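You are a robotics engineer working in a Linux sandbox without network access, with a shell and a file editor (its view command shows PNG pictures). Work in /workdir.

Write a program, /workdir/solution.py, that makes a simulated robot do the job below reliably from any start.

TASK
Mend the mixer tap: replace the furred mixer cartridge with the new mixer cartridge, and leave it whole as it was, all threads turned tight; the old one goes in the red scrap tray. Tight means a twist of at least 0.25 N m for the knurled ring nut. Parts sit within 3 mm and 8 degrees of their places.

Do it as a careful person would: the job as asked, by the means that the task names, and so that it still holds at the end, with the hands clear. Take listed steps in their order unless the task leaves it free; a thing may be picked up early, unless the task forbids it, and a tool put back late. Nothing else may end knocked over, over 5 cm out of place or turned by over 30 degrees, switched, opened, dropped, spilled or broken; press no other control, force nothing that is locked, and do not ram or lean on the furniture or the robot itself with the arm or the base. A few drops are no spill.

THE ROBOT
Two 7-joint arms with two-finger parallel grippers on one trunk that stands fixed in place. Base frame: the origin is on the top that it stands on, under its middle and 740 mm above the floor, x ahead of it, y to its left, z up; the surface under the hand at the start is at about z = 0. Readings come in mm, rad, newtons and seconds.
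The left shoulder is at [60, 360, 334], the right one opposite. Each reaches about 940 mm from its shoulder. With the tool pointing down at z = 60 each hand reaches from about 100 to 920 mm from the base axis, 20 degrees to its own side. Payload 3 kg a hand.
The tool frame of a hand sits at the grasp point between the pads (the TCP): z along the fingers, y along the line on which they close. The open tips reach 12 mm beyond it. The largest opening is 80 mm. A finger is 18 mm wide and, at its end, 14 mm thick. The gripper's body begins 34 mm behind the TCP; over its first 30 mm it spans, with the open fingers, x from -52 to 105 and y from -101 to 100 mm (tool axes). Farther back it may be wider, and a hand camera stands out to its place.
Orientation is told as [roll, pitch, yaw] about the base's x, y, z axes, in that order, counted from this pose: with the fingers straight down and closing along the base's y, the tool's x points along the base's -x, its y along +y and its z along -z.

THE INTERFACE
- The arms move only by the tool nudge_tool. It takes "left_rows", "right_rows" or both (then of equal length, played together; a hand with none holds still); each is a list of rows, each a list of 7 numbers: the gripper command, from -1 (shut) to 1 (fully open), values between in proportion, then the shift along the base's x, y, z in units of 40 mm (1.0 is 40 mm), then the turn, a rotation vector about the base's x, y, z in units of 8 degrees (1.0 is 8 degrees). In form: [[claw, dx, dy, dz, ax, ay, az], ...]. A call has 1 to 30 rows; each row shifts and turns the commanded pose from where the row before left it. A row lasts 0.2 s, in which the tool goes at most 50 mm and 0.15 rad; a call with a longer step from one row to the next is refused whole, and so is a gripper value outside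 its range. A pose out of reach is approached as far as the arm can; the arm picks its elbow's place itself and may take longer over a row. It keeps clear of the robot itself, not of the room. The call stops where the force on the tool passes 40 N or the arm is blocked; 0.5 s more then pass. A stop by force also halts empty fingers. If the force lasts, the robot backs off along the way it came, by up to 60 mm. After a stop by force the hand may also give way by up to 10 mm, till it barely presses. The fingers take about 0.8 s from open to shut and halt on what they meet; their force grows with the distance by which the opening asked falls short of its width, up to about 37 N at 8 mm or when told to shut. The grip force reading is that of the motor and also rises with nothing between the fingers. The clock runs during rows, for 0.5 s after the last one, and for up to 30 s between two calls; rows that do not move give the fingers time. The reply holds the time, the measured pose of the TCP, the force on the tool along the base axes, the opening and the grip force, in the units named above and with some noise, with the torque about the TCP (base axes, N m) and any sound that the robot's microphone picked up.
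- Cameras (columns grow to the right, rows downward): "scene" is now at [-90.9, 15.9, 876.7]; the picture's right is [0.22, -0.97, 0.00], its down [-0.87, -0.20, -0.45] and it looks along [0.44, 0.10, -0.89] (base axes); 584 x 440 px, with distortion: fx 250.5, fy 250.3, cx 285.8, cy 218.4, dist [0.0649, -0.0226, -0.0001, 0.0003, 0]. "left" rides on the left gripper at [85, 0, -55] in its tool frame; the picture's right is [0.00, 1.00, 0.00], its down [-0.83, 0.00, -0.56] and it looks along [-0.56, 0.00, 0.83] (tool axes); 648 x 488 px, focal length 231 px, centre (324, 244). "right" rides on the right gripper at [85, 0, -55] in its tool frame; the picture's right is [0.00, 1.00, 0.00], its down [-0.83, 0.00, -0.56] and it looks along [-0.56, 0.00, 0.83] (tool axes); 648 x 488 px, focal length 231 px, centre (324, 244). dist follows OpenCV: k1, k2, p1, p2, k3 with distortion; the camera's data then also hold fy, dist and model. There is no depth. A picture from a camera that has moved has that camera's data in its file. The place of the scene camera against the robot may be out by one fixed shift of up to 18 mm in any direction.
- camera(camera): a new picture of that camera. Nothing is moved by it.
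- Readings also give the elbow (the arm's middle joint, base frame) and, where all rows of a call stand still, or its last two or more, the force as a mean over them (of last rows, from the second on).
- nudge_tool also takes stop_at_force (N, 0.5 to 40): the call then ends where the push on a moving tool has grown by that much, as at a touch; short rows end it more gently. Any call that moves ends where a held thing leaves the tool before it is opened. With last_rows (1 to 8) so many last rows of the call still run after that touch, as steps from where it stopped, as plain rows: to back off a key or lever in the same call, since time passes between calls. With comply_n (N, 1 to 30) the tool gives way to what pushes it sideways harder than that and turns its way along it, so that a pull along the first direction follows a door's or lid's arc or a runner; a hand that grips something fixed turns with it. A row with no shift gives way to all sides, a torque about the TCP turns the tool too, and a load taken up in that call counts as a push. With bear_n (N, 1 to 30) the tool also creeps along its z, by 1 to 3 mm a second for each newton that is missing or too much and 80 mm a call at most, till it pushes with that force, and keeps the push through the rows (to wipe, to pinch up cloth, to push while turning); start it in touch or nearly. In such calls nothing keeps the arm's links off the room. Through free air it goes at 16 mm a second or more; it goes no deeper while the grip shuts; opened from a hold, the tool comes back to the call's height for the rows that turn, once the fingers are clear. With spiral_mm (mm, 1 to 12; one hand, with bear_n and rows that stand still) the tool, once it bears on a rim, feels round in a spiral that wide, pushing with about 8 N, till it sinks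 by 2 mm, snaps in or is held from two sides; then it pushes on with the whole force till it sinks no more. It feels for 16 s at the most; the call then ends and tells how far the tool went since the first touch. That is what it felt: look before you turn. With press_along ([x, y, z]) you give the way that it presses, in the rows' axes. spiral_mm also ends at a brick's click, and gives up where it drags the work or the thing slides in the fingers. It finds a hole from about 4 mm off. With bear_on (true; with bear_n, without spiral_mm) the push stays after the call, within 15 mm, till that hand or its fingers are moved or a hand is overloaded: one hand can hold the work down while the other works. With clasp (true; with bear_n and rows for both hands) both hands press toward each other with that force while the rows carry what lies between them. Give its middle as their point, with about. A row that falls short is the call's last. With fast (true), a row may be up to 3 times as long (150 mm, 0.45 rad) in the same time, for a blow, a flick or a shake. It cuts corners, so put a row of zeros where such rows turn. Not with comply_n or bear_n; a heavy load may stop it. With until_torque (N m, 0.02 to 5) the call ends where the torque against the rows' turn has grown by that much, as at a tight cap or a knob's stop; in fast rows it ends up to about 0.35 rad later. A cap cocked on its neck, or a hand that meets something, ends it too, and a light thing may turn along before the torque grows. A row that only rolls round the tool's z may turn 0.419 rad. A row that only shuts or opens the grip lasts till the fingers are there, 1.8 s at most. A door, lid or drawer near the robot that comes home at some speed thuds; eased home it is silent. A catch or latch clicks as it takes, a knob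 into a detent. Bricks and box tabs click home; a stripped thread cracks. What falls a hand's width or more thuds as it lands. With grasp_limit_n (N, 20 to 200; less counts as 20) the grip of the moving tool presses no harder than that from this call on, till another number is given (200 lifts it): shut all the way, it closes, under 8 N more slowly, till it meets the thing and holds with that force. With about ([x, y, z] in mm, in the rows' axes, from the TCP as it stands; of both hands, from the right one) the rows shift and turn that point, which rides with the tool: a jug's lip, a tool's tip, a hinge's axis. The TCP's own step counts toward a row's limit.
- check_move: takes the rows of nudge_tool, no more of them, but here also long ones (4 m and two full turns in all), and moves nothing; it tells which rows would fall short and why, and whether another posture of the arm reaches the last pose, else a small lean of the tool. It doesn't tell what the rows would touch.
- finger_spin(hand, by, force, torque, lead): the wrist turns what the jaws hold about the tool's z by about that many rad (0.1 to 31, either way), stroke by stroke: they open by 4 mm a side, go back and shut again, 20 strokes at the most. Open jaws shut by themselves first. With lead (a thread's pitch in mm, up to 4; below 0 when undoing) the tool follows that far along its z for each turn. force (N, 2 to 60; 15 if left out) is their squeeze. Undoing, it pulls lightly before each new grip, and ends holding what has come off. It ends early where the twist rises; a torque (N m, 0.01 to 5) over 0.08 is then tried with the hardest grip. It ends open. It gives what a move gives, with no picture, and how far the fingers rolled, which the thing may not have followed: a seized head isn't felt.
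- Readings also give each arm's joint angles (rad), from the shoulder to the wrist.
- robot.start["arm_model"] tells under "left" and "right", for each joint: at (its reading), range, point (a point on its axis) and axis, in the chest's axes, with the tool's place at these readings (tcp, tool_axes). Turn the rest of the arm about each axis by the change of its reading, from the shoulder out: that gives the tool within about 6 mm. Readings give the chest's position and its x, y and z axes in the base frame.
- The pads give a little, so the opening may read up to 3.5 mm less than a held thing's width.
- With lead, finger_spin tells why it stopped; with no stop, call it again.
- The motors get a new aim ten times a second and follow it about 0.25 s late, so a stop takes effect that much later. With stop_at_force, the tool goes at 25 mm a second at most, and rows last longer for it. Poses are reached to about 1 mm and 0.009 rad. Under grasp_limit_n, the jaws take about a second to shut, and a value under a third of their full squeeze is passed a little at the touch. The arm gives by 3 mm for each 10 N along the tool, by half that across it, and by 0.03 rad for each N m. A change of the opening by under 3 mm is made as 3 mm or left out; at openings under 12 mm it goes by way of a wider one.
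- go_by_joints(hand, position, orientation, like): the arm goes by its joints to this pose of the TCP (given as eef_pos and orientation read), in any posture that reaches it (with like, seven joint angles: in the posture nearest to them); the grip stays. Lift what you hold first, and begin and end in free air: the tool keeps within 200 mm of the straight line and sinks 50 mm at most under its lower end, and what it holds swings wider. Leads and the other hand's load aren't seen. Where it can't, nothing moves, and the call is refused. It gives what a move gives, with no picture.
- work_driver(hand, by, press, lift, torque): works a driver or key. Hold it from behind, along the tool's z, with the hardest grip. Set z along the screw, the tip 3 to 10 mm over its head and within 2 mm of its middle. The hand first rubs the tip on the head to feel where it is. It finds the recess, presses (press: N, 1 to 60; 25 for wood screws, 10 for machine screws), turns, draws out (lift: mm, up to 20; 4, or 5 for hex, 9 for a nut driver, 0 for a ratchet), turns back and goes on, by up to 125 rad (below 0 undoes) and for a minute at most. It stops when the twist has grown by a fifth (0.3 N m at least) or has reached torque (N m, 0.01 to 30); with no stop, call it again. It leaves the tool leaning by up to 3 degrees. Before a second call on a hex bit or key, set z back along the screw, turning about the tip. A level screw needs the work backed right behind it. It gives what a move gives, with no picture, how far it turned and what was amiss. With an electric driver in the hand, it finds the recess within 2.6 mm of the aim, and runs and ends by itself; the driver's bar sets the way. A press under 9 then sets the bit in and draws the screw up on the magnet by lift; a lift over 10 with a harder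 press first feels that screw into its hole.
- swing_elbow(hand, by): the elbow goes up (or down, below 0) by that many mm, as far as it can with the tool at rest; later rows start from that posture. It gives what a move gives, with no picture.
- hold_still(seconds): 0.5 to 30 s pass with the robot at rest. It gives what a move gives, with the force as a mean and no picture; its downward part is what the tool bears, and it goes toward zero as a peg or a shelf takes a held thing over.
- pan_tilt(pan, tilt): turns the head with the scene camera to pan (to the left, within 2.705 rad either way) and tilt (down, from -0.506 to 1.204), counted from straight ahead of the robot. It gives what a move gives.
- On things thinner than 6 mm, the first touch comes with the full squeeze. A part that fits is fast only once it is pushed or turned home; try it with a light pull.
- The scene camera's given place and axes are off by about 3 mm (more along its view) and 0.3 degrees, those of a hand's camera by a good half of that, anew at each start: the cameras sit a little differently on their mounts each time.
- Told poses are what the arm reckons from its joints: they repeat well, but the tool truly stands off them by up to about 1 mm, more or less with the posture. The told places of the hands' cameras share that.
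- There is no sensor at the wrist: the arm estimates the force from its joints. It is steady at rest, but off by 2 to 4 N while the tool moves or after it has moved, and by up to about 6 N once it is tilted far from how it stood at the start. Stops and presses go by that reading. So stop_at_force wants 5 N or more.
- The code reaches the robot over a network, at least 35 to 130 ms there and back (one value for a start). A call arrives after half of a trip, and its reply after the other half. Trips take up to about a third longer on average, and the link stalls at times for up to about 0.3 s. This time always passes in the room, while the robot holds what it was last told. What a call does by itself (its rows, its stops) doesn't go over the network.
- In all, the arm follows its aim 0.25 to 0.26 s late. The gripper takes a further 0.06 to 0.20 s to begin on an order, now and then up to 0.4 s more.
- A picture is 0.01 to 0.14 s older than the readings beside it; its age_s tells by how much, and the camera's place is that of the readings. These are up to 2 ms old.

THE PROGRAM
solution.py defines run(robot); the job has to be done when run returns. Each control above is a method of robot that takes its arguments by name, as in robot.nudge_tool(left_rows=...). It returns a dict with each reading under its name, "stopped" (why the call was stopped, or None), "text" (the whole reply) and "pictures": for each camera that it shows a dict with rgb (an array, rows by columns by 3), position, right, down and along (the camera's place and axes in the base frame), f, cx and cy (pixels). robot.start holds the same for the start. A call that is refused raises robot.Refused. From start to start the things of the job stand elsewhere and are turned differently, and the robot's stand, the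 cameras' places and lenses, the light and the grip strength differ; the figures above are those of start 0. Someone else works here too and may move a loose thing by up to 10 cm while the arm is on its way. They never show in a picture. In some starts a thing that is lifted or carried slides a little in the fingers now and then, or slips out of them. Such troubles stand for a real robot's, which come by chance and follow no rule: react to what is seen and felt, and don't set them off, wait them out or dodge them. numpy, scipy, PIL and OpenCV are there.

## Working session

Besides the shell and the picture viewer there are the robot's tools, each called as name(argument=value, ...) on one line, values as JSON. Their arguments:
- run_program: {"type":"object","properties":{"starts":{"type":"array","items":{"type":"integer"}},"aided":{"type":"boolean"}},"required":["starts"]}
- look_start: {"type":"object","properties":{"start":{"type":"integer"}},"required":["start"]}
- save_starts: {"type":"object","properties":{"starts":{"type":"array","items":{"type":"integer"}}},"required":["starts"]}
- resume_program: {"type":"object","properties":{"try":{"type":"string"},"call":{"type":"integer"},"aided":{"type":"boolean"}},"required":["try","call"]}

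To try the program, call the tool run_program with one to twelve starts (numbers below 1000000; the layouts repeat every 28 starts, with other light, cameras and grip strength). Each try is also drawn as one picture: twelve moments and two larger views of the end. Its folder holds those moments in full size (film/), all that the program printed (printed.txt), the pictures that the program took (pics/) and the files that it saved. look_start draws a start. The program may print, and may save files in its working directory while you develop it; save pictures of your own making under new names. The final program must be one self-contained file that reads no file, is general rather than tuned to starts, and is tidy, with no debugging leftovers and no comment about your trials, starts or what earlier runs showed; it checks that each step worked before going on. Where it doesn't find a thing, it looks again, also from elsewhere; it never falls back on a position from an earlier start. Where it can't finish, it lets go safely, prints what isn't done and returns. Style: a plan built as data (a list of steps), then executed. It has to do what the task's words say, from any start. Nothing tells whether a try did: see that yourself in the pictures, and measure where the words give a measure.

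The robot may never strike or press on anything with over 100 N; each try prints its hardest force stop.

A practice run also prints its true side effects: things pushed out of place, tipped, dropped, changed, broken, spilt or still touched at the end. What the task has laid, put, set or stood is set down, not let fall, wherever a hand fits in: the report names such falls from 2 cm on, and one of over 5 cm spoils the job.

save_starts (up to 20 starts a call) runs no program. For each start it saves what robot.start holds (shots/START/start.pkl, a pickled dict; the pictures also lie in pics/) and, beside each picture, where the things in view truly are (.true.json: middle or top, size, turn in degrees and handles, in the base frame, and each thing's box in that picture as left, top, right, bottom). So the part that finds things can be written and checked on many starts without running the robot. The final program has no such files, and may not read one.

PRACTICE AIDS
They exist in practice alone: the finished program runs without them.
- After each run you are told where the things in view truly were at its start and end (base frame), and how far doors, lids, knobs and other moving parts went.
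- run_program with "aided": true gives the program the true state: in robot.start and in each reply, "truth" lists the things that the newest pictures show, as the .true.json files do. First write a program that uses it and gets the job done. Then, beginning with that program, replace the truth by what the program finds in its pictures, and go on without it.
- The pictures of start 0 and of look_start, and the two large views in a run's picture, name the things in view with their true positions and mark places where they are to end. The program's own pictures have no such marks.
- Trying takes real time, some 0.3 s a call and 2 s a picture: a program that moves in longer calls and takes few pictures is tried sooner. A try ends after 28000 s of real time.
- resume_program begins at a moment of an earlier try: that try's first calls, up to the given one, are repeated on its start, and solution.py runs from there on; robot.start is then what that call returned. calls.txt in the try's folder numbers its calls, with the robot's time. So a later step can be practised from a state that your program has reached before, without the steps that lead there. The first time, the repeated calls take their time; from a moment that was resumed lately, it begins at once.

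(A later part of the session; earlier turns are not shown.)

```bash
cd /workdir; cat summ.py; python3 summ.py | head -150; cat dev/mont.py
```

```text
import json,pickle,glob
for s in range(28):
    d=pickle.load(open(f'shots/{s}/start.pkl','rb'))
    th={}
    for c in ['scene','left','right']:
        for t in json.load(open(f'shots/{s}/pics/000_{c}.true.json'))['things']:
            if 'centre' in t: th[t['name']]=t
    print(s,'L',d['left_eef_pos'],'R',d['right_eef_pos'],d['head pan, tilt'],d['pictures']['scene']['position'],d['pictures']['scene']['rgb'].shape,d['pictures']['left']['rgb'].shape,d['pictures']['left']['f'])
    for n,t in th.items(): print('    ',n,t['centre'],t['size'],t['yaw'],t['tilt'],t['foot_top_z'])
0 L [408.7, 467.9, 395.7] R [485.2, 11.5, 338.6] [0.227, 1.105] [-90.9  15.9 876.7] (440, 584, 3) (488, 648, 3) 231.0
     mixer tap [133.0, 153.0, 53.0] [150.0, 185.0, 105.0] -75.0 0 [0.0, 105.0]
     tap lever [133.0, 153.0, 150.0] [48.0, 104.0, 36.0] -75.0 3 [130.0, 170.0]
     chrome shroud [160.0, 160.0, 109.0] [55.0, 55.0, 31.0] -75.0 0 [93.0, 124.0]
     leaflet [451.0, 178.0, 133.0] [420.0, 193.0, 265.0] -85.0 0 [0.0, 265.0]
     red scrap tray [223.0, -54.0, 15.0] [130.0, 130.0, 30.0] -92.0 0 [0.0, 30.0]
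     grey spares tray [211.0, 414.0, 6.0] [110.0, 110.0, 12.0] -89.0 0 [0.0, 12.0]
1 L [382.9, 561.3, 402.9] R [556.8, 55.8, 366.2] [0.257, 1.22] [-101.4   15.4  869.1] (440, 584, 3) (488, 648, 3) 231.0
     mixer tap [94.0, 178.0, 53.0] [150.0, 185.0, 105.0] -118.0 0 [0.0, 105.0]
     new mixer cartridge [219.0, 407.0, 44.0] [35.0, 38.0, 79.0] -80.0 0 [4.0, 83.0]
     tap lever [94.0, 179.0, 150.0] [48.0, 104.0, 36.0] -118.0 3 [130.0, 170.0]
     chrome shroud [119.0, 166.0, 109.0] [55.0, 55.0, 31.0] -118.0 0 [93.0, 124.0]
     leaflet [458.0, 183.0, 133.0] [420.0, 193.0, 265.0] -80.0 0 [0.0, 265.0]
2 L [322.9, 482.4, 393.7] R [478.7, 79.5, 367.3] [0.367, 1.23] [-104.4   21.4  868.5] (440, 584, 3) (488, 648, 3) 231.0
     mixer tap [107.0, 174.0, 53.0] [150.0, 185.0, 105.0] -79.0 0 [0.0, 105.0]
     new mixer cartridge [217.0, 409.0, 44.0] [35.0, 38.0, 79.0] -92.0 0 [4.0, 83.0]
     tap lever [107.0, 174.0, 150.0] [48.0, 104.0, 36.0] -79.0 3 [130.0, 170.0]
     chrome shroud [134.0, 179.0, 109.0] [55.0, 55.0, 31.0] -79.0 0 [93.0, 124.0]
     leaflet [462.0, 284.0, 133.0] [420.0, 193.0, 265.0] -96.0 0 [0.0, 265.0]
     grey spares tray [219.0, 409.0, 6.0] [110.0, 110.0, 12.0] -92.0 0 [0.0, 12.0]
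     red scrap tray [300.0, -32.0, 15.0] [130.0, 130.0, 30.0] -107.0 0 [0.0, 30.0]
3 L [433.6, 513.2, 368.1] R [481.4, 60.0, 371.3] [0.555, 1.166] [-104.3   34.6  872.6] (440, 584, 3) (488, 648, 3) 231.0
     mixer tap [83.0, 189.0, 53.0] [150.0, 185.0, 105.0] -81.0 0 [0.0, 105.0]
     new mixer cartridge [251.0, 359.0, 44.0] [35.0, 38.0, 79.0] -97.0 0 [4.0, 83.0]
     tap lever [83.0, 189.0, 150.0] [48.0, 104.0, 36.0] -81.0 3 [130.0, 170.0]
     chrome shroud [110.0, 193.0, 109.0] [55.0, 55.0, 31.0] -81.0 0 [93.0, 124.0]
     leaflet [483.0, 152.0, 133.0] [420.0, 193.0, 265.0] -77.0 0 [0.0, 265.0]
     grey spares tray [253.0, 359.0, 6.0] [110.0, 110.0, 12.0] -97.0 0 [0.0, 12.0]
4 L [557.8, 47.9, 333.0] R [428.1, -432.4, 402.9] [-0.408, 1.216] [-104.1  -24.2  869.4] (440, 584, 3) (488, 648, 3) 231.0
     mixer tap [136.0, -93.0, 53.0] [150.0, 185.0, 105.0] 42.0 0 [0.0, 105.0]
     new mixer cartridge [-119.0, -174.0, 44.0] [35.0, 38.0, 79.0] 48.0 0 [4.0, 83.0]
     tap lever [136.0, -93.0, 150.0] [48.0, 104.0, 36.0] 42.0 3 [130.0, 170.0]
     chrome shroud [117.0, -73.0, 109.0] [55.0, 55.0, 31.0] 42.0 0 [93.0, 124.0]
5 L [361.3, 524.5, 309.4] R [593.9, 69.8, 316.4] [0.209, 1.251] [-103.6   12.   867.3] (440, 584, 3) (488, 648, 3) 231.0
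     mixer tap [106.0, 169.0, 53.0] [150.0, 185.0, 105.0] -80.0 0 [0.0, 105.0]
     new mixer cartridge [216.0, 414.0, 44.0] [35.0, 38.0, 79.0] -91.0 0 [4.0, 83.0]
     tap lever [105.0, 169.0, 150.0] [48.0, 104.0, 36.0] -80.0 3 [130.0, 170.0]
     chrome shroud [133.0, 174.0, 109.0] [55.0, 55.0, 31.0] -80.0 0 [93.0, 124.0]
     leaflet [460.0, 148.0, 133.0] [420.0, 193.0, 265.0] -77.0 0 [0.0, 265.0]
     grey spares tray [218.0, 414.0, 6.0] [110.0, 110.0, 12.0] -91.0 0 [0.0, 12.0]
6 L [413.7, 529.4, 390.7] R [553.1, 89.1, 317.0] [0.307, 1.232] [-103.4   18.   868.5] (440, 584, 3) (488, 648, 3) 231.0
     mixer tap [118.0, 190.0, 53.0] [150.0, 185.0, 105.0] -90.0 0 [0.0, 105.0]
     new mixer cartridge [219.0, 414.0, 44.0] [35.0, 38.0, 79.0] -84.0 0 [4.0, 83.0]
     tap lever [118.0, 190.0, 150.0] [48.0, 104.0, 36.0] -90.0 3 [130.0, 170.0]
     chrome shroud [146.0, 190.0, 109.0] [55.0, 55.0, 31.0] -90.0 0 [93.0, 124.0]
     leaflet [470.0, 129.0, 133.0] [420.0, 193.0, 265.0] -74.0 0 [0.0, 265.0]
     grey spares tray [221.0, 414.0, 6.0] [110.0, 110.0, 12.0] -84.0 0 [0.0, 12.0]
7 L [380.4, 436.6, 402.6] R [563.4, 77.4, 332.6] [0.372, 1.194] [-101.3   22.9  870.8] (440, 584, 3) (488, 648, 3) 231.0
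     mixer tap [120.0, 180.0, 53.0] [150.0, 185.0, 105.0] -88.0 0 [0.0, 105.0]
     new mixer cartridge [256.0, 405.0, 44.0] [35.0, 38.0, 79.0] -79.0 0 [4.0, 83.0]
     tap lever [119.0, 180.0, 150.0] [48.0, 104.0, 36.0] -88.0 3 [130.0, 170.0]
     chrome shroud [147.0, 181.0, 109.0] [55.0, 55.0, 31.0] -88.0 0 [93.0, 124.0]
     leaflet [477.0, 200.0, 133.0] [420.0, 193.0, 265.0] -96.0 0 [0.0, 265.0]
     grey spares tray [258.0, 405.0, 6.0] [110.0, 110.0, 12.0] -79.0 0 [0.0, 12.0]
8 L [429.7, 515.8, 349.8] R [625.7, 55.9, 323.3] [0.374, 1.204] [-102.2   22.6  870.1] (440, 584, 3) (488, 648, 3) 231.0
     mixer tap [164.0, 140.0, 53.0] [150.0, 185.0, 105.0] -76.0 0 [0.0, 105.0]
     new mixer cartridge [248.0, 403.0, 44.0] [35.0, 38.0, 79.0] -67.0 0 [4.0, 83.0]
     tap lever [163.0, 140.0, 150.0] [48.0, 104.0, 36.0] -76.0 3 [130.0, 170.0]
     chrome shroud [191.0, 147.0, 109.0] [55.0, 55.0, 31.0] -76.0 0 [93.0, 124.0]
     leaflet [467.0, 87.0, 133.0] [420.0, 193.0, 265.0] -80.0 0 [0.0, 265.0]
     grey spares tray [249.0, 403.0, 6.0] [110.0, 110.0, 12.0] -67.0 0 [0.0, 12.0]
9 L [461.4, 317.1, 299.6] R [574.9, -163.7, 398.6] [-0.059, 1.119] [-90.4  -4.  875.8] (440, 584, 3) (488, 648, 3) 231.0
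     mixer tap [202.0, 72.0, 53.0] [150.0, 185.0, 105.0] -109.0 0 [0.0, 105.0]
     new mixer cartridge [259.0, 291.0, 44.0] [35.0, 38.0, 79.0] -79.0 0 [4.0, 83.0]
     tap lever [201.0, 73.0, 150.0] [48.0, 104.0, 36.0] -109.0 3 [130.0, 170.0]
     chrome shroud [228.0, 64.0, 109.0] [55.0, 55.0, 31.0] -109.0 0 [93.0, 124.0]
     leaflet [467.0, 129.0, 133.0] [420.0, 193.0, 265.0] -93.0 0 [0.0, 265.0]
     grey spares tray [261.0, 291.0, 6.0] [110.0, 110.0, 12.0] -79.0 0 [0.0, 12.0]
10 L [454.9, 494.2, 343.7] R [520.9, 4.9, 310.5] [0.403, 1.133] [-97.1  26.9 874.8] (440, 584, 3) (488, 648, 3) 231.0
     mixer tap [200.0, 176.0, 53.0] [150.0, 185.0, 105.0] -70.0 0 [0.0, 105.0]
     new mixer cartridge [248.0, 378.0, 44.0] [35.0, 38.0, 79.0] -66.0 0 [4.0, 83.0]
     tap lever [199.0, 176.0, 150.0] [48.0, 104.0, 36.0] -70.0 3 [130.0, 170.0]
     chrome shroud [226.0, 186.0, 109.0] [55.0, 55.0, 31.0] -70.0 0 [93.0, 124.0]
     leaflet [488.0, 221.0, 133.0] [420.0, 193.0, 265.0] -90.0 0 [0.0, 265.0]
     grey spares tray [249.0, 379.0, 6.0] [110.0, 110.0, 12.0] -66.0 0 [0.0, 12.0]
     red scrap tray [198.0, -59.0, 15.0] [130.0, 130.0, 30.0] -128.0 0 [0.0, 30.0]
11 L [608.9, 115.6, 343.1] R [436.8, -439.8, 343.8] [-0.372, 1.098] [-93.4 -25.8 877.2] (440, 584, 3) (488, 648, 3) 231.0
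     mixer tap [188.0, -117.0, 53.0] [150.0, 185.0, 105.0] 26.0 0 [0.0, 105.0]
     new mixer cartridge [-111.0, -175.0, 44.0] [35.0, 38.0, 79.0] 45.0 0 [4.0, 83.0]
     tap lever [189.0, -118.0, 150.0] [48.0, 104.0, 36.0] 26.0 3 [130.0, 170.0]
     chrome shroud [176.0, -93.0, 109.0] [55.0, 55.0, 31.0] 26.0 0 [93.0, 124.0]
12 L [378.9, 503.2, 322.8] R [480.8, 62.9, 390.7] [0.209, 1.225] [-101.2   12.5  868.9] (440, 584, 3) (488, 648, 3) 231.0
     mixer tap [141.0, 129.0, 53.0] [150.0, 185.0, 105.0] -88.0 0 [0.0, 105.0]
     new mixer cartridge [267.0, 320.0, 44.0] [35.0, 38.0, 79.0] -75.0 0 [4.0, 83.0]
     tap lever [141.0, 129.0, 150.0] [48.0, 104.0, 36.0] -88.0 3 [130.0, 170.0]
     chrome shroud [169.0, 130.0, 109.0] [55.0, 55.0, 31.0] -88.0 0 [93.0, 124.0]
     leaflet [477.0, 88.0, 133.0] [420.0, 193.0, 265.0] -85.0 0 [0.0, 265.0]
     grey spares tray [268.0, 321.0, 6.0] [110.0, 110.0, 12.0] -75.0 0 [0.0, 12.0]
13 L [406.6, 324.6, 370.3] R [598.0, -133.5, 323.5] [0.028, 1.211] [-98.7   1.8 869.6] (440, 584, 3) (488, 648, 3) 231.0
     mixer tap [204.0, 89.0, 53.0] [150.0, 185.0, 105.0] -80.0 0 [0.0, 105.0]
     new mixer cartridge [234.0, 318.0, 44.0] [35.0, 38.0, 79.0] -110.0 0 [4.0, 83.0]
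     tap lever [203.0, 89.0, 150.0] [48.0, 104.0, 36.0] -80.0 3 [130.0, 170.0]
     chrome shroud [231.0, 94.0, 109.0] [55.0, 55.0, 31.0] -80.0 0 [93.0, 124.0]
     leaflet [470.0, 184.0, 133.0] [420.0, 193.0, 265.0] -92.0 0 [0.0, 265.0]
     grey spares tray [236.0, 318.0, 6.0] [110.0, 110.0, 12.0] -110.0 0 [0.0, 12.0]
14 L [446.7, 501.8, 326.7] R [516.4, 29.1, 297.2] [0.304, 1.012] [-85.1  23.6 883.7] (440, 584, 3) (488, 648, 3) 231.0
     mixer tap [160.0, 153.0, 53.0] [150.0, 185.0, 105.0] -107.0 0 [0.0, 105.0]
     new mixer cartridge [250.0, 414.0, 44.0] [35.0, 38.0, 79.0] -103.0 0 [4.0, 83.0]
     tap lever [160.0, 153.0, 150.0] [48.0, 104.0, 36.0] -107.0 3 [130.0, 170.0]
     chrome shroud [186.0, 145.0, 109.0] [55.0, 55.0, 31.0] -107.0 0 [93.0, 124.0]
     leaflet [461.0, 269.0, 133.0] [420.0, 193.0, 265.0] -87.0 0 [0.0, 265.0]
     red scrap tray [280.0, -52.0, 15.0] [130.0, 130.0, 30.0] -90.0 0 [0.0, 30.0]
     grey spares tray [251.0, 414.0, 6.0] [110.0, 110.0, 12.0] -103.0 0 [0.0, 12.0]
15 L [365.3, 527.1, 326.7] R [609.1, 5.1, 400.5] [0.45, 1.183] [-102.4   27.8  871.5] (440, 584, 3) (488, 648, 3) 231.0
     mixer tap [149.0, 193.0, 53.0] [150.0, 185.0, 105.0] -80.0 0 [0.0, 105.0]
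     new mixer cartridge [245.0, 413.0, 44.0] [35.0, 38.0, 79.0] -89.0 0 [4.0, 83.0]
     tap lever [148.0, 193.0, 150.0] [48.0, 104.0, 36.0] -80.0 3 [130.0, 170.0]
     chrome shroud [176.0, 198.0, 109.0] [55.0, 55.0, 31.0] -80.0 0 [93.0, 124.0]
     grey spares tray [246.0, 413.0, 6.0] [110.0, 110.0, 12.0] -89.0 0 [0.0, 12.0]
     leaflet [451.0, 206.0, 133.0] [420.0, 193.0, 265.0] -83.0 0 [0.0, 265.0]
16 L [376.1, 447.4, 403.4] R [555.1, 75.0, 316.9] [0.607, 1.168] [-106.3   37.3  872.5] (440, 584, 3) (488, 648, 3) 231.0
     mixer tap [96.0, 194.0, 53.0] [150.0, 185.0, 105.0] -64.0 0 [0.0, 105.0]
     new mixer cartridge [210.0, 421.0, 44.0] [35.0, 38.0, 79.0] -89.0 0 [4.0, 83.0]
     tap lever [95.0, 194.0, 150.0] [48.0, 104.0, 36.0] -64.0 3 [130.0, 170.0]
     chrome shroud [120.0, 206.0, 109.0] [55.0, 55.0, 31.0] -64.0 0 [93.0, 124.0]
     leaflet [460.0, 209.0, 133.0] [420.0, 193.0, 265.0] -89.0 0 [0.0, 265.0]
     grey spares tray [212.0, 421.0, 6.0] [110.0, 110.0, 12.0] -89.0 0 [0.0, 12.0]
17 L [611.0, 263.0, 360.9] R [477.3, -278.4, 376.6] [-0.049, 1.025] [-82.7  -3.7 882.6] (440, 584, 3) (488, 648, 3) 231.0
     mixer tap [418.0, -81.0, 53.0] [150.0, 185.0, 105.0] 86.0 0 [0.0, 105.0]
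     new mixer cartridge [406.0, -246.0, 44.0] [35.0, 38.0, 79.0] 104.0 0 [4.0, 83.0]
     tap lever [418.0, -81.0, 150.0] [48.0, 104.0, 36.0] 86.0 3 [130.0, 170.0]
     chrome shroud [390.0, -79.0, 109.0] [55.0, 55.0, 31.0] 86.0 0 [93.0, 124.0]
     grey spares tray [404.0, -246.0, 6.0] [110.0, 110.0, 12.0] 104.0 0 [0.0, 12.0]
     red scrap tray [429.0, 203.0, 15.0] [130.0, 130.0, 30.0] 90.0 0 [0.0, 30.0]
18 L [479.4, -75.1, 392.7] R [349.7, -490.7, 373.6] [-0.377, 1.141] [-97.1 -24.9 874.1] (440, 584, 3) (488, 648, 3) 231.0
     mixer tap [92.0, -144.0, 53.0] [150.0, 185.0, 105.0] 52.0 0 [0.0, 105.0]
     new mixer cartridge [-117.0, -177.0, 44.0] [35.0, 38.0, 79.0] 33.0 0 [4.0, 83.0]
     tap lever [93.0, -145.0, 150.0] [48.0, 104.0, 36.0] 52.0 3 [130.0, 170.0]
     chrome shroud [71.0, -127.0, 109.0] [55.0, 55.0, 31.0] 52.0 0 [93.0, 124.0]
19 L [441.3, 479.7, 398.9] R [528.7, 93.2, 362.7] [0.501, 1.203] [-105.4   29.9  870.2] (440, 584, 3) (488, 648, 3) 231.0
     mixer tap [152.0, 168.0, 53.0] [150.0, 185.0, 105.0] -52.0 0 [0.0, 105.0]
     tap lever [151.0, 168.0, 150.0] [48.0, 104.0, 36.0] -52.0 3 [130.0, 170.0]
     chrome shroud [174.0, 185.0, 109.0] [55.0, 55.0, 31.0] -52.0 0 [93.0, 124.0]
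     leaflet [486.0, 171.0, 133.0] [420.0, 193.0, 265.0] -99.0 0 [0.0, 265.0]
20 L [462.6, 475.7, 331.3] R [597.7, -16.4, 346.3] [0.279, 1.07] [-89.   20.4 879.3] (440, 584, 3) (488, 648, 3) 231.0
     mixer tap [200.0, 135.0, 53.0] [150.0, 185.0, 105.0] -97.0 0 [0.0, 105.0]
     new mixer cartridge [268.0, 361.0, 44.0] [35.0, 38.0, 79.0] -59.0 0 [4.0, 83.0]
     tap lever [200.0, 135.0, 150.0] [48.0, 104.0, 36.0] -97.0 3 [130.0, 170.0]
     chrome shroud [228.0, 131.0, 109.0] [55.0, 55.0, 31.0] -97.0 0 [93.0, 124.0]
     leaflet [464.0, 125.0, 133.0] [420.0, 193.0, 265.0] -89.0 0 [0.0, 265.0]
     grey spares tray [270.0, 362.0, 6.0] [110.0, 110.0, 12.0] -59.0 0 [0.0, 12.0]
21 L [471.4, 508.4, 353.8] R [483.4, 42.8, 384.6] [0.255, 1.182] [-98.   16.2 871.5] (440, 584, 3) (488, 648, 3) 231.0
     mixer tap [204.0, 185.0, 53.0] [150.0, 185.0, 105.0] -115.0 0 [0.0, 105.0]
     new mixer cartridge [257.0, 396.0, 44.0] [35.0, 38.0, 79.0] -98.0 0 [4.0, 83.0]
     tap lever [203.0, 185.0, 150.0] [48.0, 104.0, 36.0] -115.0 3 [130.0, 170.0]
     chrome shroud [229.0, 173.0, 109.0] [55.0, 55.0, 31.0] -115.0 0 [93.0, 124.0]
     leaflet [462.0, 311.0, 133.0] [420.0, 193.0, 265.0] -96.0 0 [0.0, 265.0]
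     grey spares tray [258.0, 396.0, 6.0] [110.0, 110.0, 12.0] -98.0 0 [0.0, 12.0]
22 L [423.8, 320.6, 368.2] R [479.8, -72.5, 383.5] [0.075, 0.967] [-78.3   6.1 887.4] (440, 584, 3) (488, 648, 3) 231.0
     mixer tap [532.0, 45.0, 53.0] [150.0, 185.0, 105.0] 72.0 0 [0.0, 105.0]
import sys
from PIL import Image
def mont(files,out,cols=3,rot=True,crop=None,scale=1):
    ims=[Image.open(f).convert('RGB') for f in files]
    if crop: ims=[i.crop(crop) for i in ims]
    if rot: ims=[i.rotate(180) for i in ims]
    if scale!=1: ims=[i.resize((int(i.width*scale),int(i.height*scale)),Image.LANCZOS) for i in ims]
    w,h=ims[0].size; rows=(len(ims)+cols-1)//cols
    W=Image.new('RGB',(w*cols,h*rows))
    for k,i in enumerate(ims): W.paste(i,((k%cols)*w,(k//cols)*h))
    W.save(out)
if __name__=='__main__':
    import argparse
    a=argparse.ArgumentParser(); a.add_argument('f',nargs='+'); a.add_argument('-c',type=int,default=3); a.add_argument('-s',type=float,default=1); a.add_argument('-k',default=None); a.add_argument('-n',action='store_true'); a.add_argument('-o',default='/workdir/m0.png')
    a=a.parse_args()
    mont(a.f,a.o,a.c,not a.n,eval(a.k) if a.k else None,a.s)
```

View /workdir/start0/pics/000_scene.png

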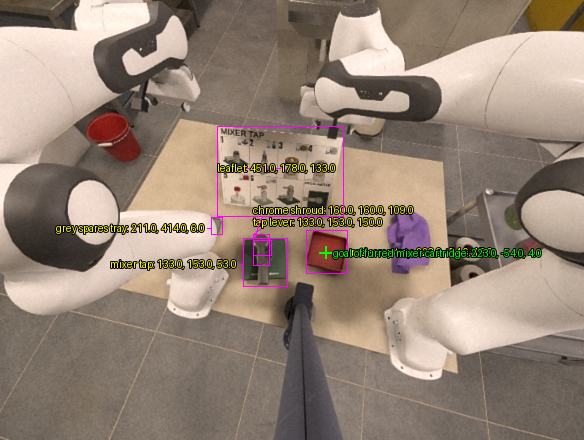

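```bash
cd /workdir; python3 dev/mont.py shots/{1,4,9,11,14,17,18,22,19}/pics/000_scene.png -c 3 -n; for r in runs/0*; do echo $r; ls $r/pics | tr '\n' ' ' | cut -c1-600; echo; done
```

```text
runs/002_start1
000_left.json 000_left.png 000_right.json 000_right.png 000_scene.json 000_scene.png 

runs/004_start9
000_left.json 000_left.png 000_right.json 000_right.png 000_scene.json 000_scene.png 003_left.json 003_left.png 008_left.json 008_left.png 012_left.json 012_left.png 014_left.json 014_left.png 017_left.json 017_left.png 019_left.json 019_left.png 024_left.json 024_left.png 026_left.json 026_left.png 

runs/005_start9
000_left.json 000_left.png 000_right.json 000_right.png 000_scene.json 000_scene.png 003_right.json 003_right.png 006_right.json 006_right.png 008_right.json 008_right.png 021_right.json 021_right.png 024_right.json 024_right.png 029_right.json 029_right.png 031_right.json 031_right.png 036_right.json 036_right.png 038_right.json 038_right.png 

runs/006_start9
000_left.json 000_left.png 000_right.json 000_right.png 000_scene.json 000_scene.png 006_right.json 006_right.png 009_right.json 009_right.png 015_right.json 015_right.png 021_right.json 021_right.png 029_right.json 029_right.png 036_right.json 036_right.png 042_right.json 042_right.png 053_right.json 053_right.png 059_right.json 059_right.png 064_right.json 064_right.png 066_right.json 066_right.png 

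runs/007_start9
067_right.json 067_right.png 071_right.json 071_right.png 074_right.json 074_right.png 077_right.json 077_right.png 080_right.json 080_right.png 083_right.json 083_right.png 086_right.json 086_right.png 089_right.json 089_right.png 

runs/008_start9
091_right.json 091_right.png 094_right.json 094_right.png 

runs/009_start9
092_right.json 092_right.png 097_right.json 097_right.png 103_right.json 103_right.png 109_right.json 109_right.png 120_right.json 120_right.png 126_right.json 126_right.png 130_right.json 130_right.png 132_right.json 132_right.png 134_right.json 134_right.png 

runs/010_start9

runs/011_start9
000_left.json 000_left.png 000_right.json 000_right.png 000_scene.json 000_scene.png 002_right.json 002_right.png 003_scene.json 003_scene.png 005_left.json 005_left.png 008_left.json 008_left.png 009_right.json 009_right.png 010_scene.json 010_scene.png 012_right.json 012_right.png 013_scene.json 013_scene.png 015_right.json 015_right.png 

runs/012_start9
143_right.json 143_right.png 146_right.json 146_right.png 150_right.json 150_right.png 152_right.json 152_right.png 

runs/013_start9
153_right.json 153_right.png 160_right.json 160_right.png 163_right.json 163_right.png 

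runs/014_start9
165_right.json 165_right.png 179_right.json 179_right.png 181_right.json 181_right.png 183_right.json 183_right.png 186_right.json 186_right.png 189_right.json 189_right.png 193_right.json 193_right.png 196_right.json 196_right.png 199_right.json 199_right.png 

runs/015_start9
208_right.json 208_right.png 211_right.json 211_right.png 215_right.json 215_right.png 217_right.json 217_right.png 222_right.json 222_right.png 224_right.json 224_right.png 228_right.json 228_right.png 230_right.json 230_right.png 235_right.json 235_right.png 237_right.json 237_right.png 241_right.json 241_right.png 243_right.json 243_right.png 247_right.json 247_right.png 255_right.json 255_right.png 257_right.json 257_right.png 

runs/016_start9
272_right.json 272_right.png 274_right.json 274_right.png 281_right.json 281_right.png 285_right.json 285_right.png 294_right.json 294_right.png 296_right.json 296_right.png 302_right.json 302_right.png 305_right.json 305_right.png 315_right.json 315_right.png 317_right.json 317_right.png 321_right.json 321_right.png 324_right.json 324_right.png 

runs/017_start9
326_right.json 326_right.png 330_right.json 330_right.png 336_right.json 336_right.png 338_right.json 338_right.png 347_right.json 347_right.png 351_right.json 351_right.png 355_right.json 355_right.png 361_right.json 361_right.png 363_right.json 363_right.png 368_right.json 368_right.png 371_right.json 371_right.png 
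ls: cannot access 'runs/010_start9/pics': No such file or directory
```

View /workdir/m0.png

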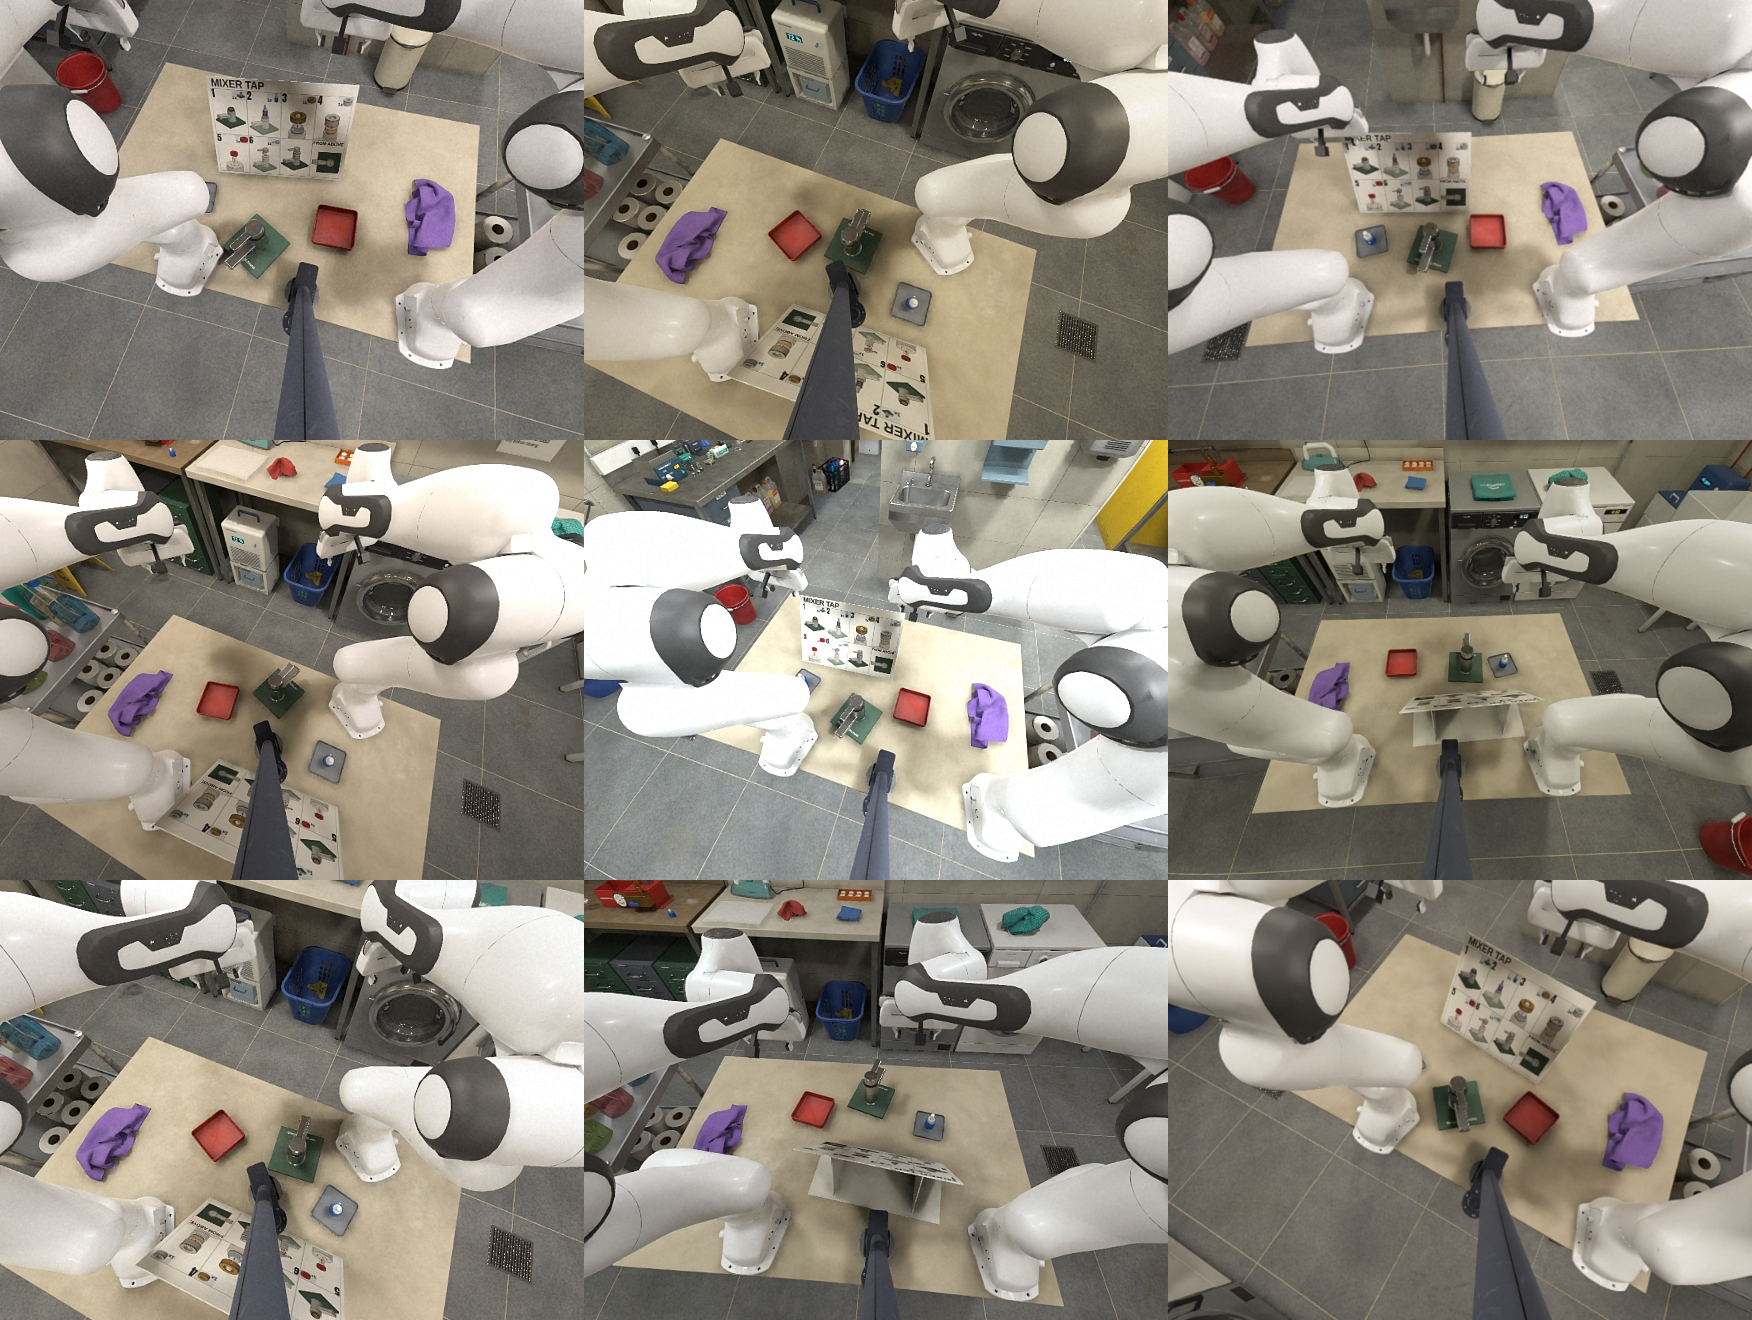

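```bash
cd /workdir; python3 dev/mont.py runs/006_start9/pics/{006,009,015,021,029,036,042,053,059}_right.png -c 3 -o /workdir/m0.png; python3 dev/mont.py runs/007_start9/pics/0*_right.png runs/009_start9/pics/092_right.png -c 3 -o /workdir/m1.png; cat runs/006_start9/pics/006_right.json; cat runs/006_start9/printed.txt | cut -c1-260 | head -80
```

```text
{"position": [147.3, 92.2, 205.4], "right": [0.3265, 0.9452, -0.0004], "down": [0.7823, -0.27, 0.5614], "along": [0.5304, -0.1835, -0.8276], "f": 231.0, "cx": 324.0, "cy": 244.0, "age_s": 0.035}lever t 6.0 p [228.1, 64.4, 151.7] o [-0.002, 0.002, -0.332] F [0.4, 1.2, 0.0] M [-0.18, -0.04, -0.05] w 80.1 gf 0.1 stop None
pic 0 right 
grip t 7.8 p [227.9, 63.9, 151.6] o [-0.004, 0.002, -0.332] F [0.6, 0.5, -0.3] M [-0.14, 0.01, -0.04] w 47.6 gf 36.3 stop None
up t 9.6 p [228.0, 64.6, 209.9] o [0.002, -0.005, -0.331] F [0.3, 0.6, -2.4] M [-0.12, -0.07, -0.13] w 47.6 gf 35.8 stop None
pic 1 right 
   T mixer tap [202.0, 72.0, 53.0] [150.0, 185.0, 105.0] -109.0 0 [0.0, 105.0]
   T tap lever [202.0, 74.0, 208.0] [48.0, 104.0, 36.0] -109.0 3 [188.0, 228.0]
 t 14.1 p [499.7, -279.9, 31.6] o [0.0, 0.005, -0.337] F [1.4, 0.9, -2.0] M [0.08, 0.04, -0.05] w 47.6 gf 35.9 stop None
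[0.119, 0.387, 0.045, 2.534, -0.066, 0.225, 0.564]
touch t 15.7 p [500.8, -279.8, 19.3] o [0.004, -0.004, -0.328] F [1.4, -1.1, 0.2] M [0.11, -0.07, -0.12] w 47.6 gf 36.2 stop stopped in row 5 (right hand): the force on the tool changed by as much as was asked; the commanded pose now lies on the row's line, as
      ["stopped in row 5 (right hand): the force on the tool changed by as much as was asked; the commanded pose now lies on the row's line, as far along as the tool got"]
 t 16.9 p [500.7, -279.8, 19.3] o [0.004, -0.004, -0.33] F [1.2, -1.2, 0.0] M [0.16, -0.07, -0.13] w 79.8 gf 0.0 stop None
pic 2 right 
   T tap lever [476.0, -271.0, 18.0] [48.0, 104.0, 36.0] -109.0 0 [0.0, 36.0]
stop ring t 23.4 p [227.3, 64.1, 136.1] o [0.0, -0.002, -0.333] F [0.5, 0.3, -0.8] M [-0.04, -0.12, 0.08] w 79.8 gf 0.0 stop None
pic 3 right 
grip t 24.8 p [227.3, 63.7, 137.2] o [-0.003, 0.007, -0.334] F [0.1, -0.8, 0.1] M [-0.03, 0.03, 0.06] w 22.9 gf 36.2 stop None
pull t 25.6 p [227.3, 63.6, 137.2] o [-0.002, 0.007, -0.334] F [1.5, 1.9, -5.9] M [-0.05, 0.02, 0.04] w 22.9 gf 36.1 stop None
pull t 26.3 p [227.3, 63.6, 137.6] o [-0.002, 0.007, -0.334] F [2.5, 3.4, -10.9] M [0.02, 0.01, 0.05] w 22.9 gf 35.0 stop None
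pull t 27.1 p [227.3, 64.1, 143.3] o [0.0, 0.007, -0.333] F [0.7, -1.4, 0.3] M [0.08, -0.01, -0.13] w 22.6 gf 36.3 stop None
pull t 27.9 p [227.5, 64.0, 144.7] o [-0.002, 0.007, -0.333] F [0.8, 0.1, -0.3] M [0.01, -0.04, -0.17] w 22.6 gf 36.2 stop None
up t 29.8 p [227.7, 63.6, 210.3] o [0.0, -0.002, -0.333] F [0.2, 0.8, 0.4] M [-0.06, -0.03, -0.18] w 22.6 gf 35.4 stop None
pic 4 right 
   T mixer tap [202.0, 72.0, 53.0] [150.0, 185.0, 105.0] -109.0 0 [0.0, 105.0]
   T stop ring [228.0, 63.0, 205.0] [24.0, 24.0, 10.0] -109.0 0 [200.0, 210.0]
 t 34.0 p [432.4, -279.6, 28.1] o [0.008, -0.009, -0.332] F [-0.9, 0.3, 13.9] M [0.21, -0.37, 0.0] w 22.6 gf 36.3 stop None
[0.145, 0.312, 0.038, 2.744, -0.106, 0.075, 0.621]
touch t 35.0 p [431.6, -279.5, 28.0] o [0.002, -0.002, -0.334] F [0.6, 0.8, 1.1] M [0.08, -0.11, -0.11] w 22.6 gf 35.5 stop stopped in row 2 (right hand): the force on the tool changed by as much as was asked; the commanded pose now lies on the row's line, as 
      ["stopped in row 2 (right hand): the force on the tool changed by as much as was asked; the commanded pose now lies on the row's line, as far along as the tool got"]
 t 36.2 p [431.6, -279.6, 28.0] o [0.002, -0.002, -0.334] F [0.4, -0.2, 0.5] M [0.13, -0.12, -0.13] w 80.1 gf 0.0 stop None
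pic 5 right 
   T stop ring [432.0, -280.0, 5.0] [24.0, 24.0, 10.0] -109.0 0 [0.0, 10.0]
shroud t 42.4 p [229.0, 64.5, 119.5] o [0.007, 0.0, -0.335] F [-2.3, -3.2, 15.7] M [-0.05, -0.31, -0.05] w 80.1 gf 0.0 stop None
pic 6 right 
grip t 44.4 p [228.9, 63.9, 119.5] o [0.005, -0.005, -0.328] F [-2.6, -8.0, 19.0] M [0.02, -0.15, -0.13] w 54.6 gf 35.7 stop None
      ['heard: pop']
pull t 45.2 p [228.9, 63.8, 119.5] o [0.005, -0.005, -0.328] F [-2.1, -6.0, 12.8] M [0.04, -0.18, -0.11] w 54.6 gf 35.8 stop None
pull t 46.0 p [228.8, 63.8, 119.6] o [0.003, -0.005, -0.328] F [-1.0, -3.8, 6.7] M [0.07, -0.18, -0.11] w 54.6 gf 36.3 stop None
pull t 46.7 p [228.7, 63.8, 119.7] o [0.003, -0.004, -0.328] F [-0.7, -1.1, 0.9] M [0.07, -0.18, -0.13] w 54.6 gf 35.8 stop None
pull t 47.5 p [228.5, 63.6, 121.4] o [0.003, -0.004, -0.328] F [-0.2, -0.6, -1.3] M [-0.05, -0.15, -0.17] w 54.6 gf 36.0 stop None
pull t 48.3 p [228.5, 63.6, 123.5] o [0.003, -0.004, -0.328] F [0.1, 0.3, -0.8] M [-0.1, -0.13, -0.2] w 54.6 gf 35.1 stop None
pull t 49.1 p [228.5, 63.3, 125.2] o [0.003, -0.004, -0.328] F [-0.1, -0.5, 0.0] M [-0.01, -0.14, -0.18] w 54.6 gf 36.5 stop None
up t 51.4 p [227.1, 64.9, 210.6] o [0.002, 0.005, -0.335] F [0.5, 1.4, -0.6] M [-0.04, -0.05, -0.17] w 54.6 gf 35.6 stop None
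pic 7 right 
   T mixer tap [202.0, 72.0, 53.0] [150.0, 185.0, 105.0] -109.0 0 [0.0, 105.0]
   T chrome shroud [227.0, 65.0, 200.0] [55.0, 55.0, 31.0] -109.0 1 [184.0, 216.0]
 t 55.4 p [429.5, -189.7, 33.3] o [-0.002, -0.002, -0.331] F [0.1, 0.1, 0.6] M [0.06, -0.2, -0.05] w 54.6 gf 35.9 stop None
[0.229, 0.332, 0.138, 2.656, -0.3, 0.164, 0.986]
touch t 56.8 p [430.8, -189.5, 26.4] o [-0.001, -0.004, -0.33] F [-1.0, -0.1, 0.9] M [0.05, -0.23, -0.04] w 54.6 gf 35.5 stop stopped in row 4 (right hand): the force on the tool changed by as much as was asked; the commanded pose now lies on the row's line, a
      ["stopped in row 4 (right hand): the force on the tool changed by as much as was asked; the commanded pose now lies on the row's line, as far along as the tool got"]
 t 57.9 p [430.8, -189.5, 26.3] o [-0.001, -0.004, -0.33] F [-0.9, 0.0, 0.3] M [0.02, -0.22, -0.05] w 79.8 gf 0.0 stop None
pic 8 right 
   T chrome shroud [430.0, -189.0, 16.0] [55.0, 55.0, 31.0] -109.0 0 [0.0, 31.0]
pic 9 right 
   T knurled ring nut [228.0, 63.0, 108.0] [49.0, 49.0, 18.0] -109.0 0 [99.0, 116.0]
   T furred mixer cartridge [227.0, 64.0, 115.0] [35.0, 38.0, 79.0] -109.0 0 [75.0, 154.0]
pic 10 right 
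 t 64.0 p [227.8, 64.0, 121.5] o [0.0, 0.002, -0.331] F [0.2, 1.6, 0.5] M [-0.16, -0.18, -0.04] w 79.8 gf 0.0 stop None
```

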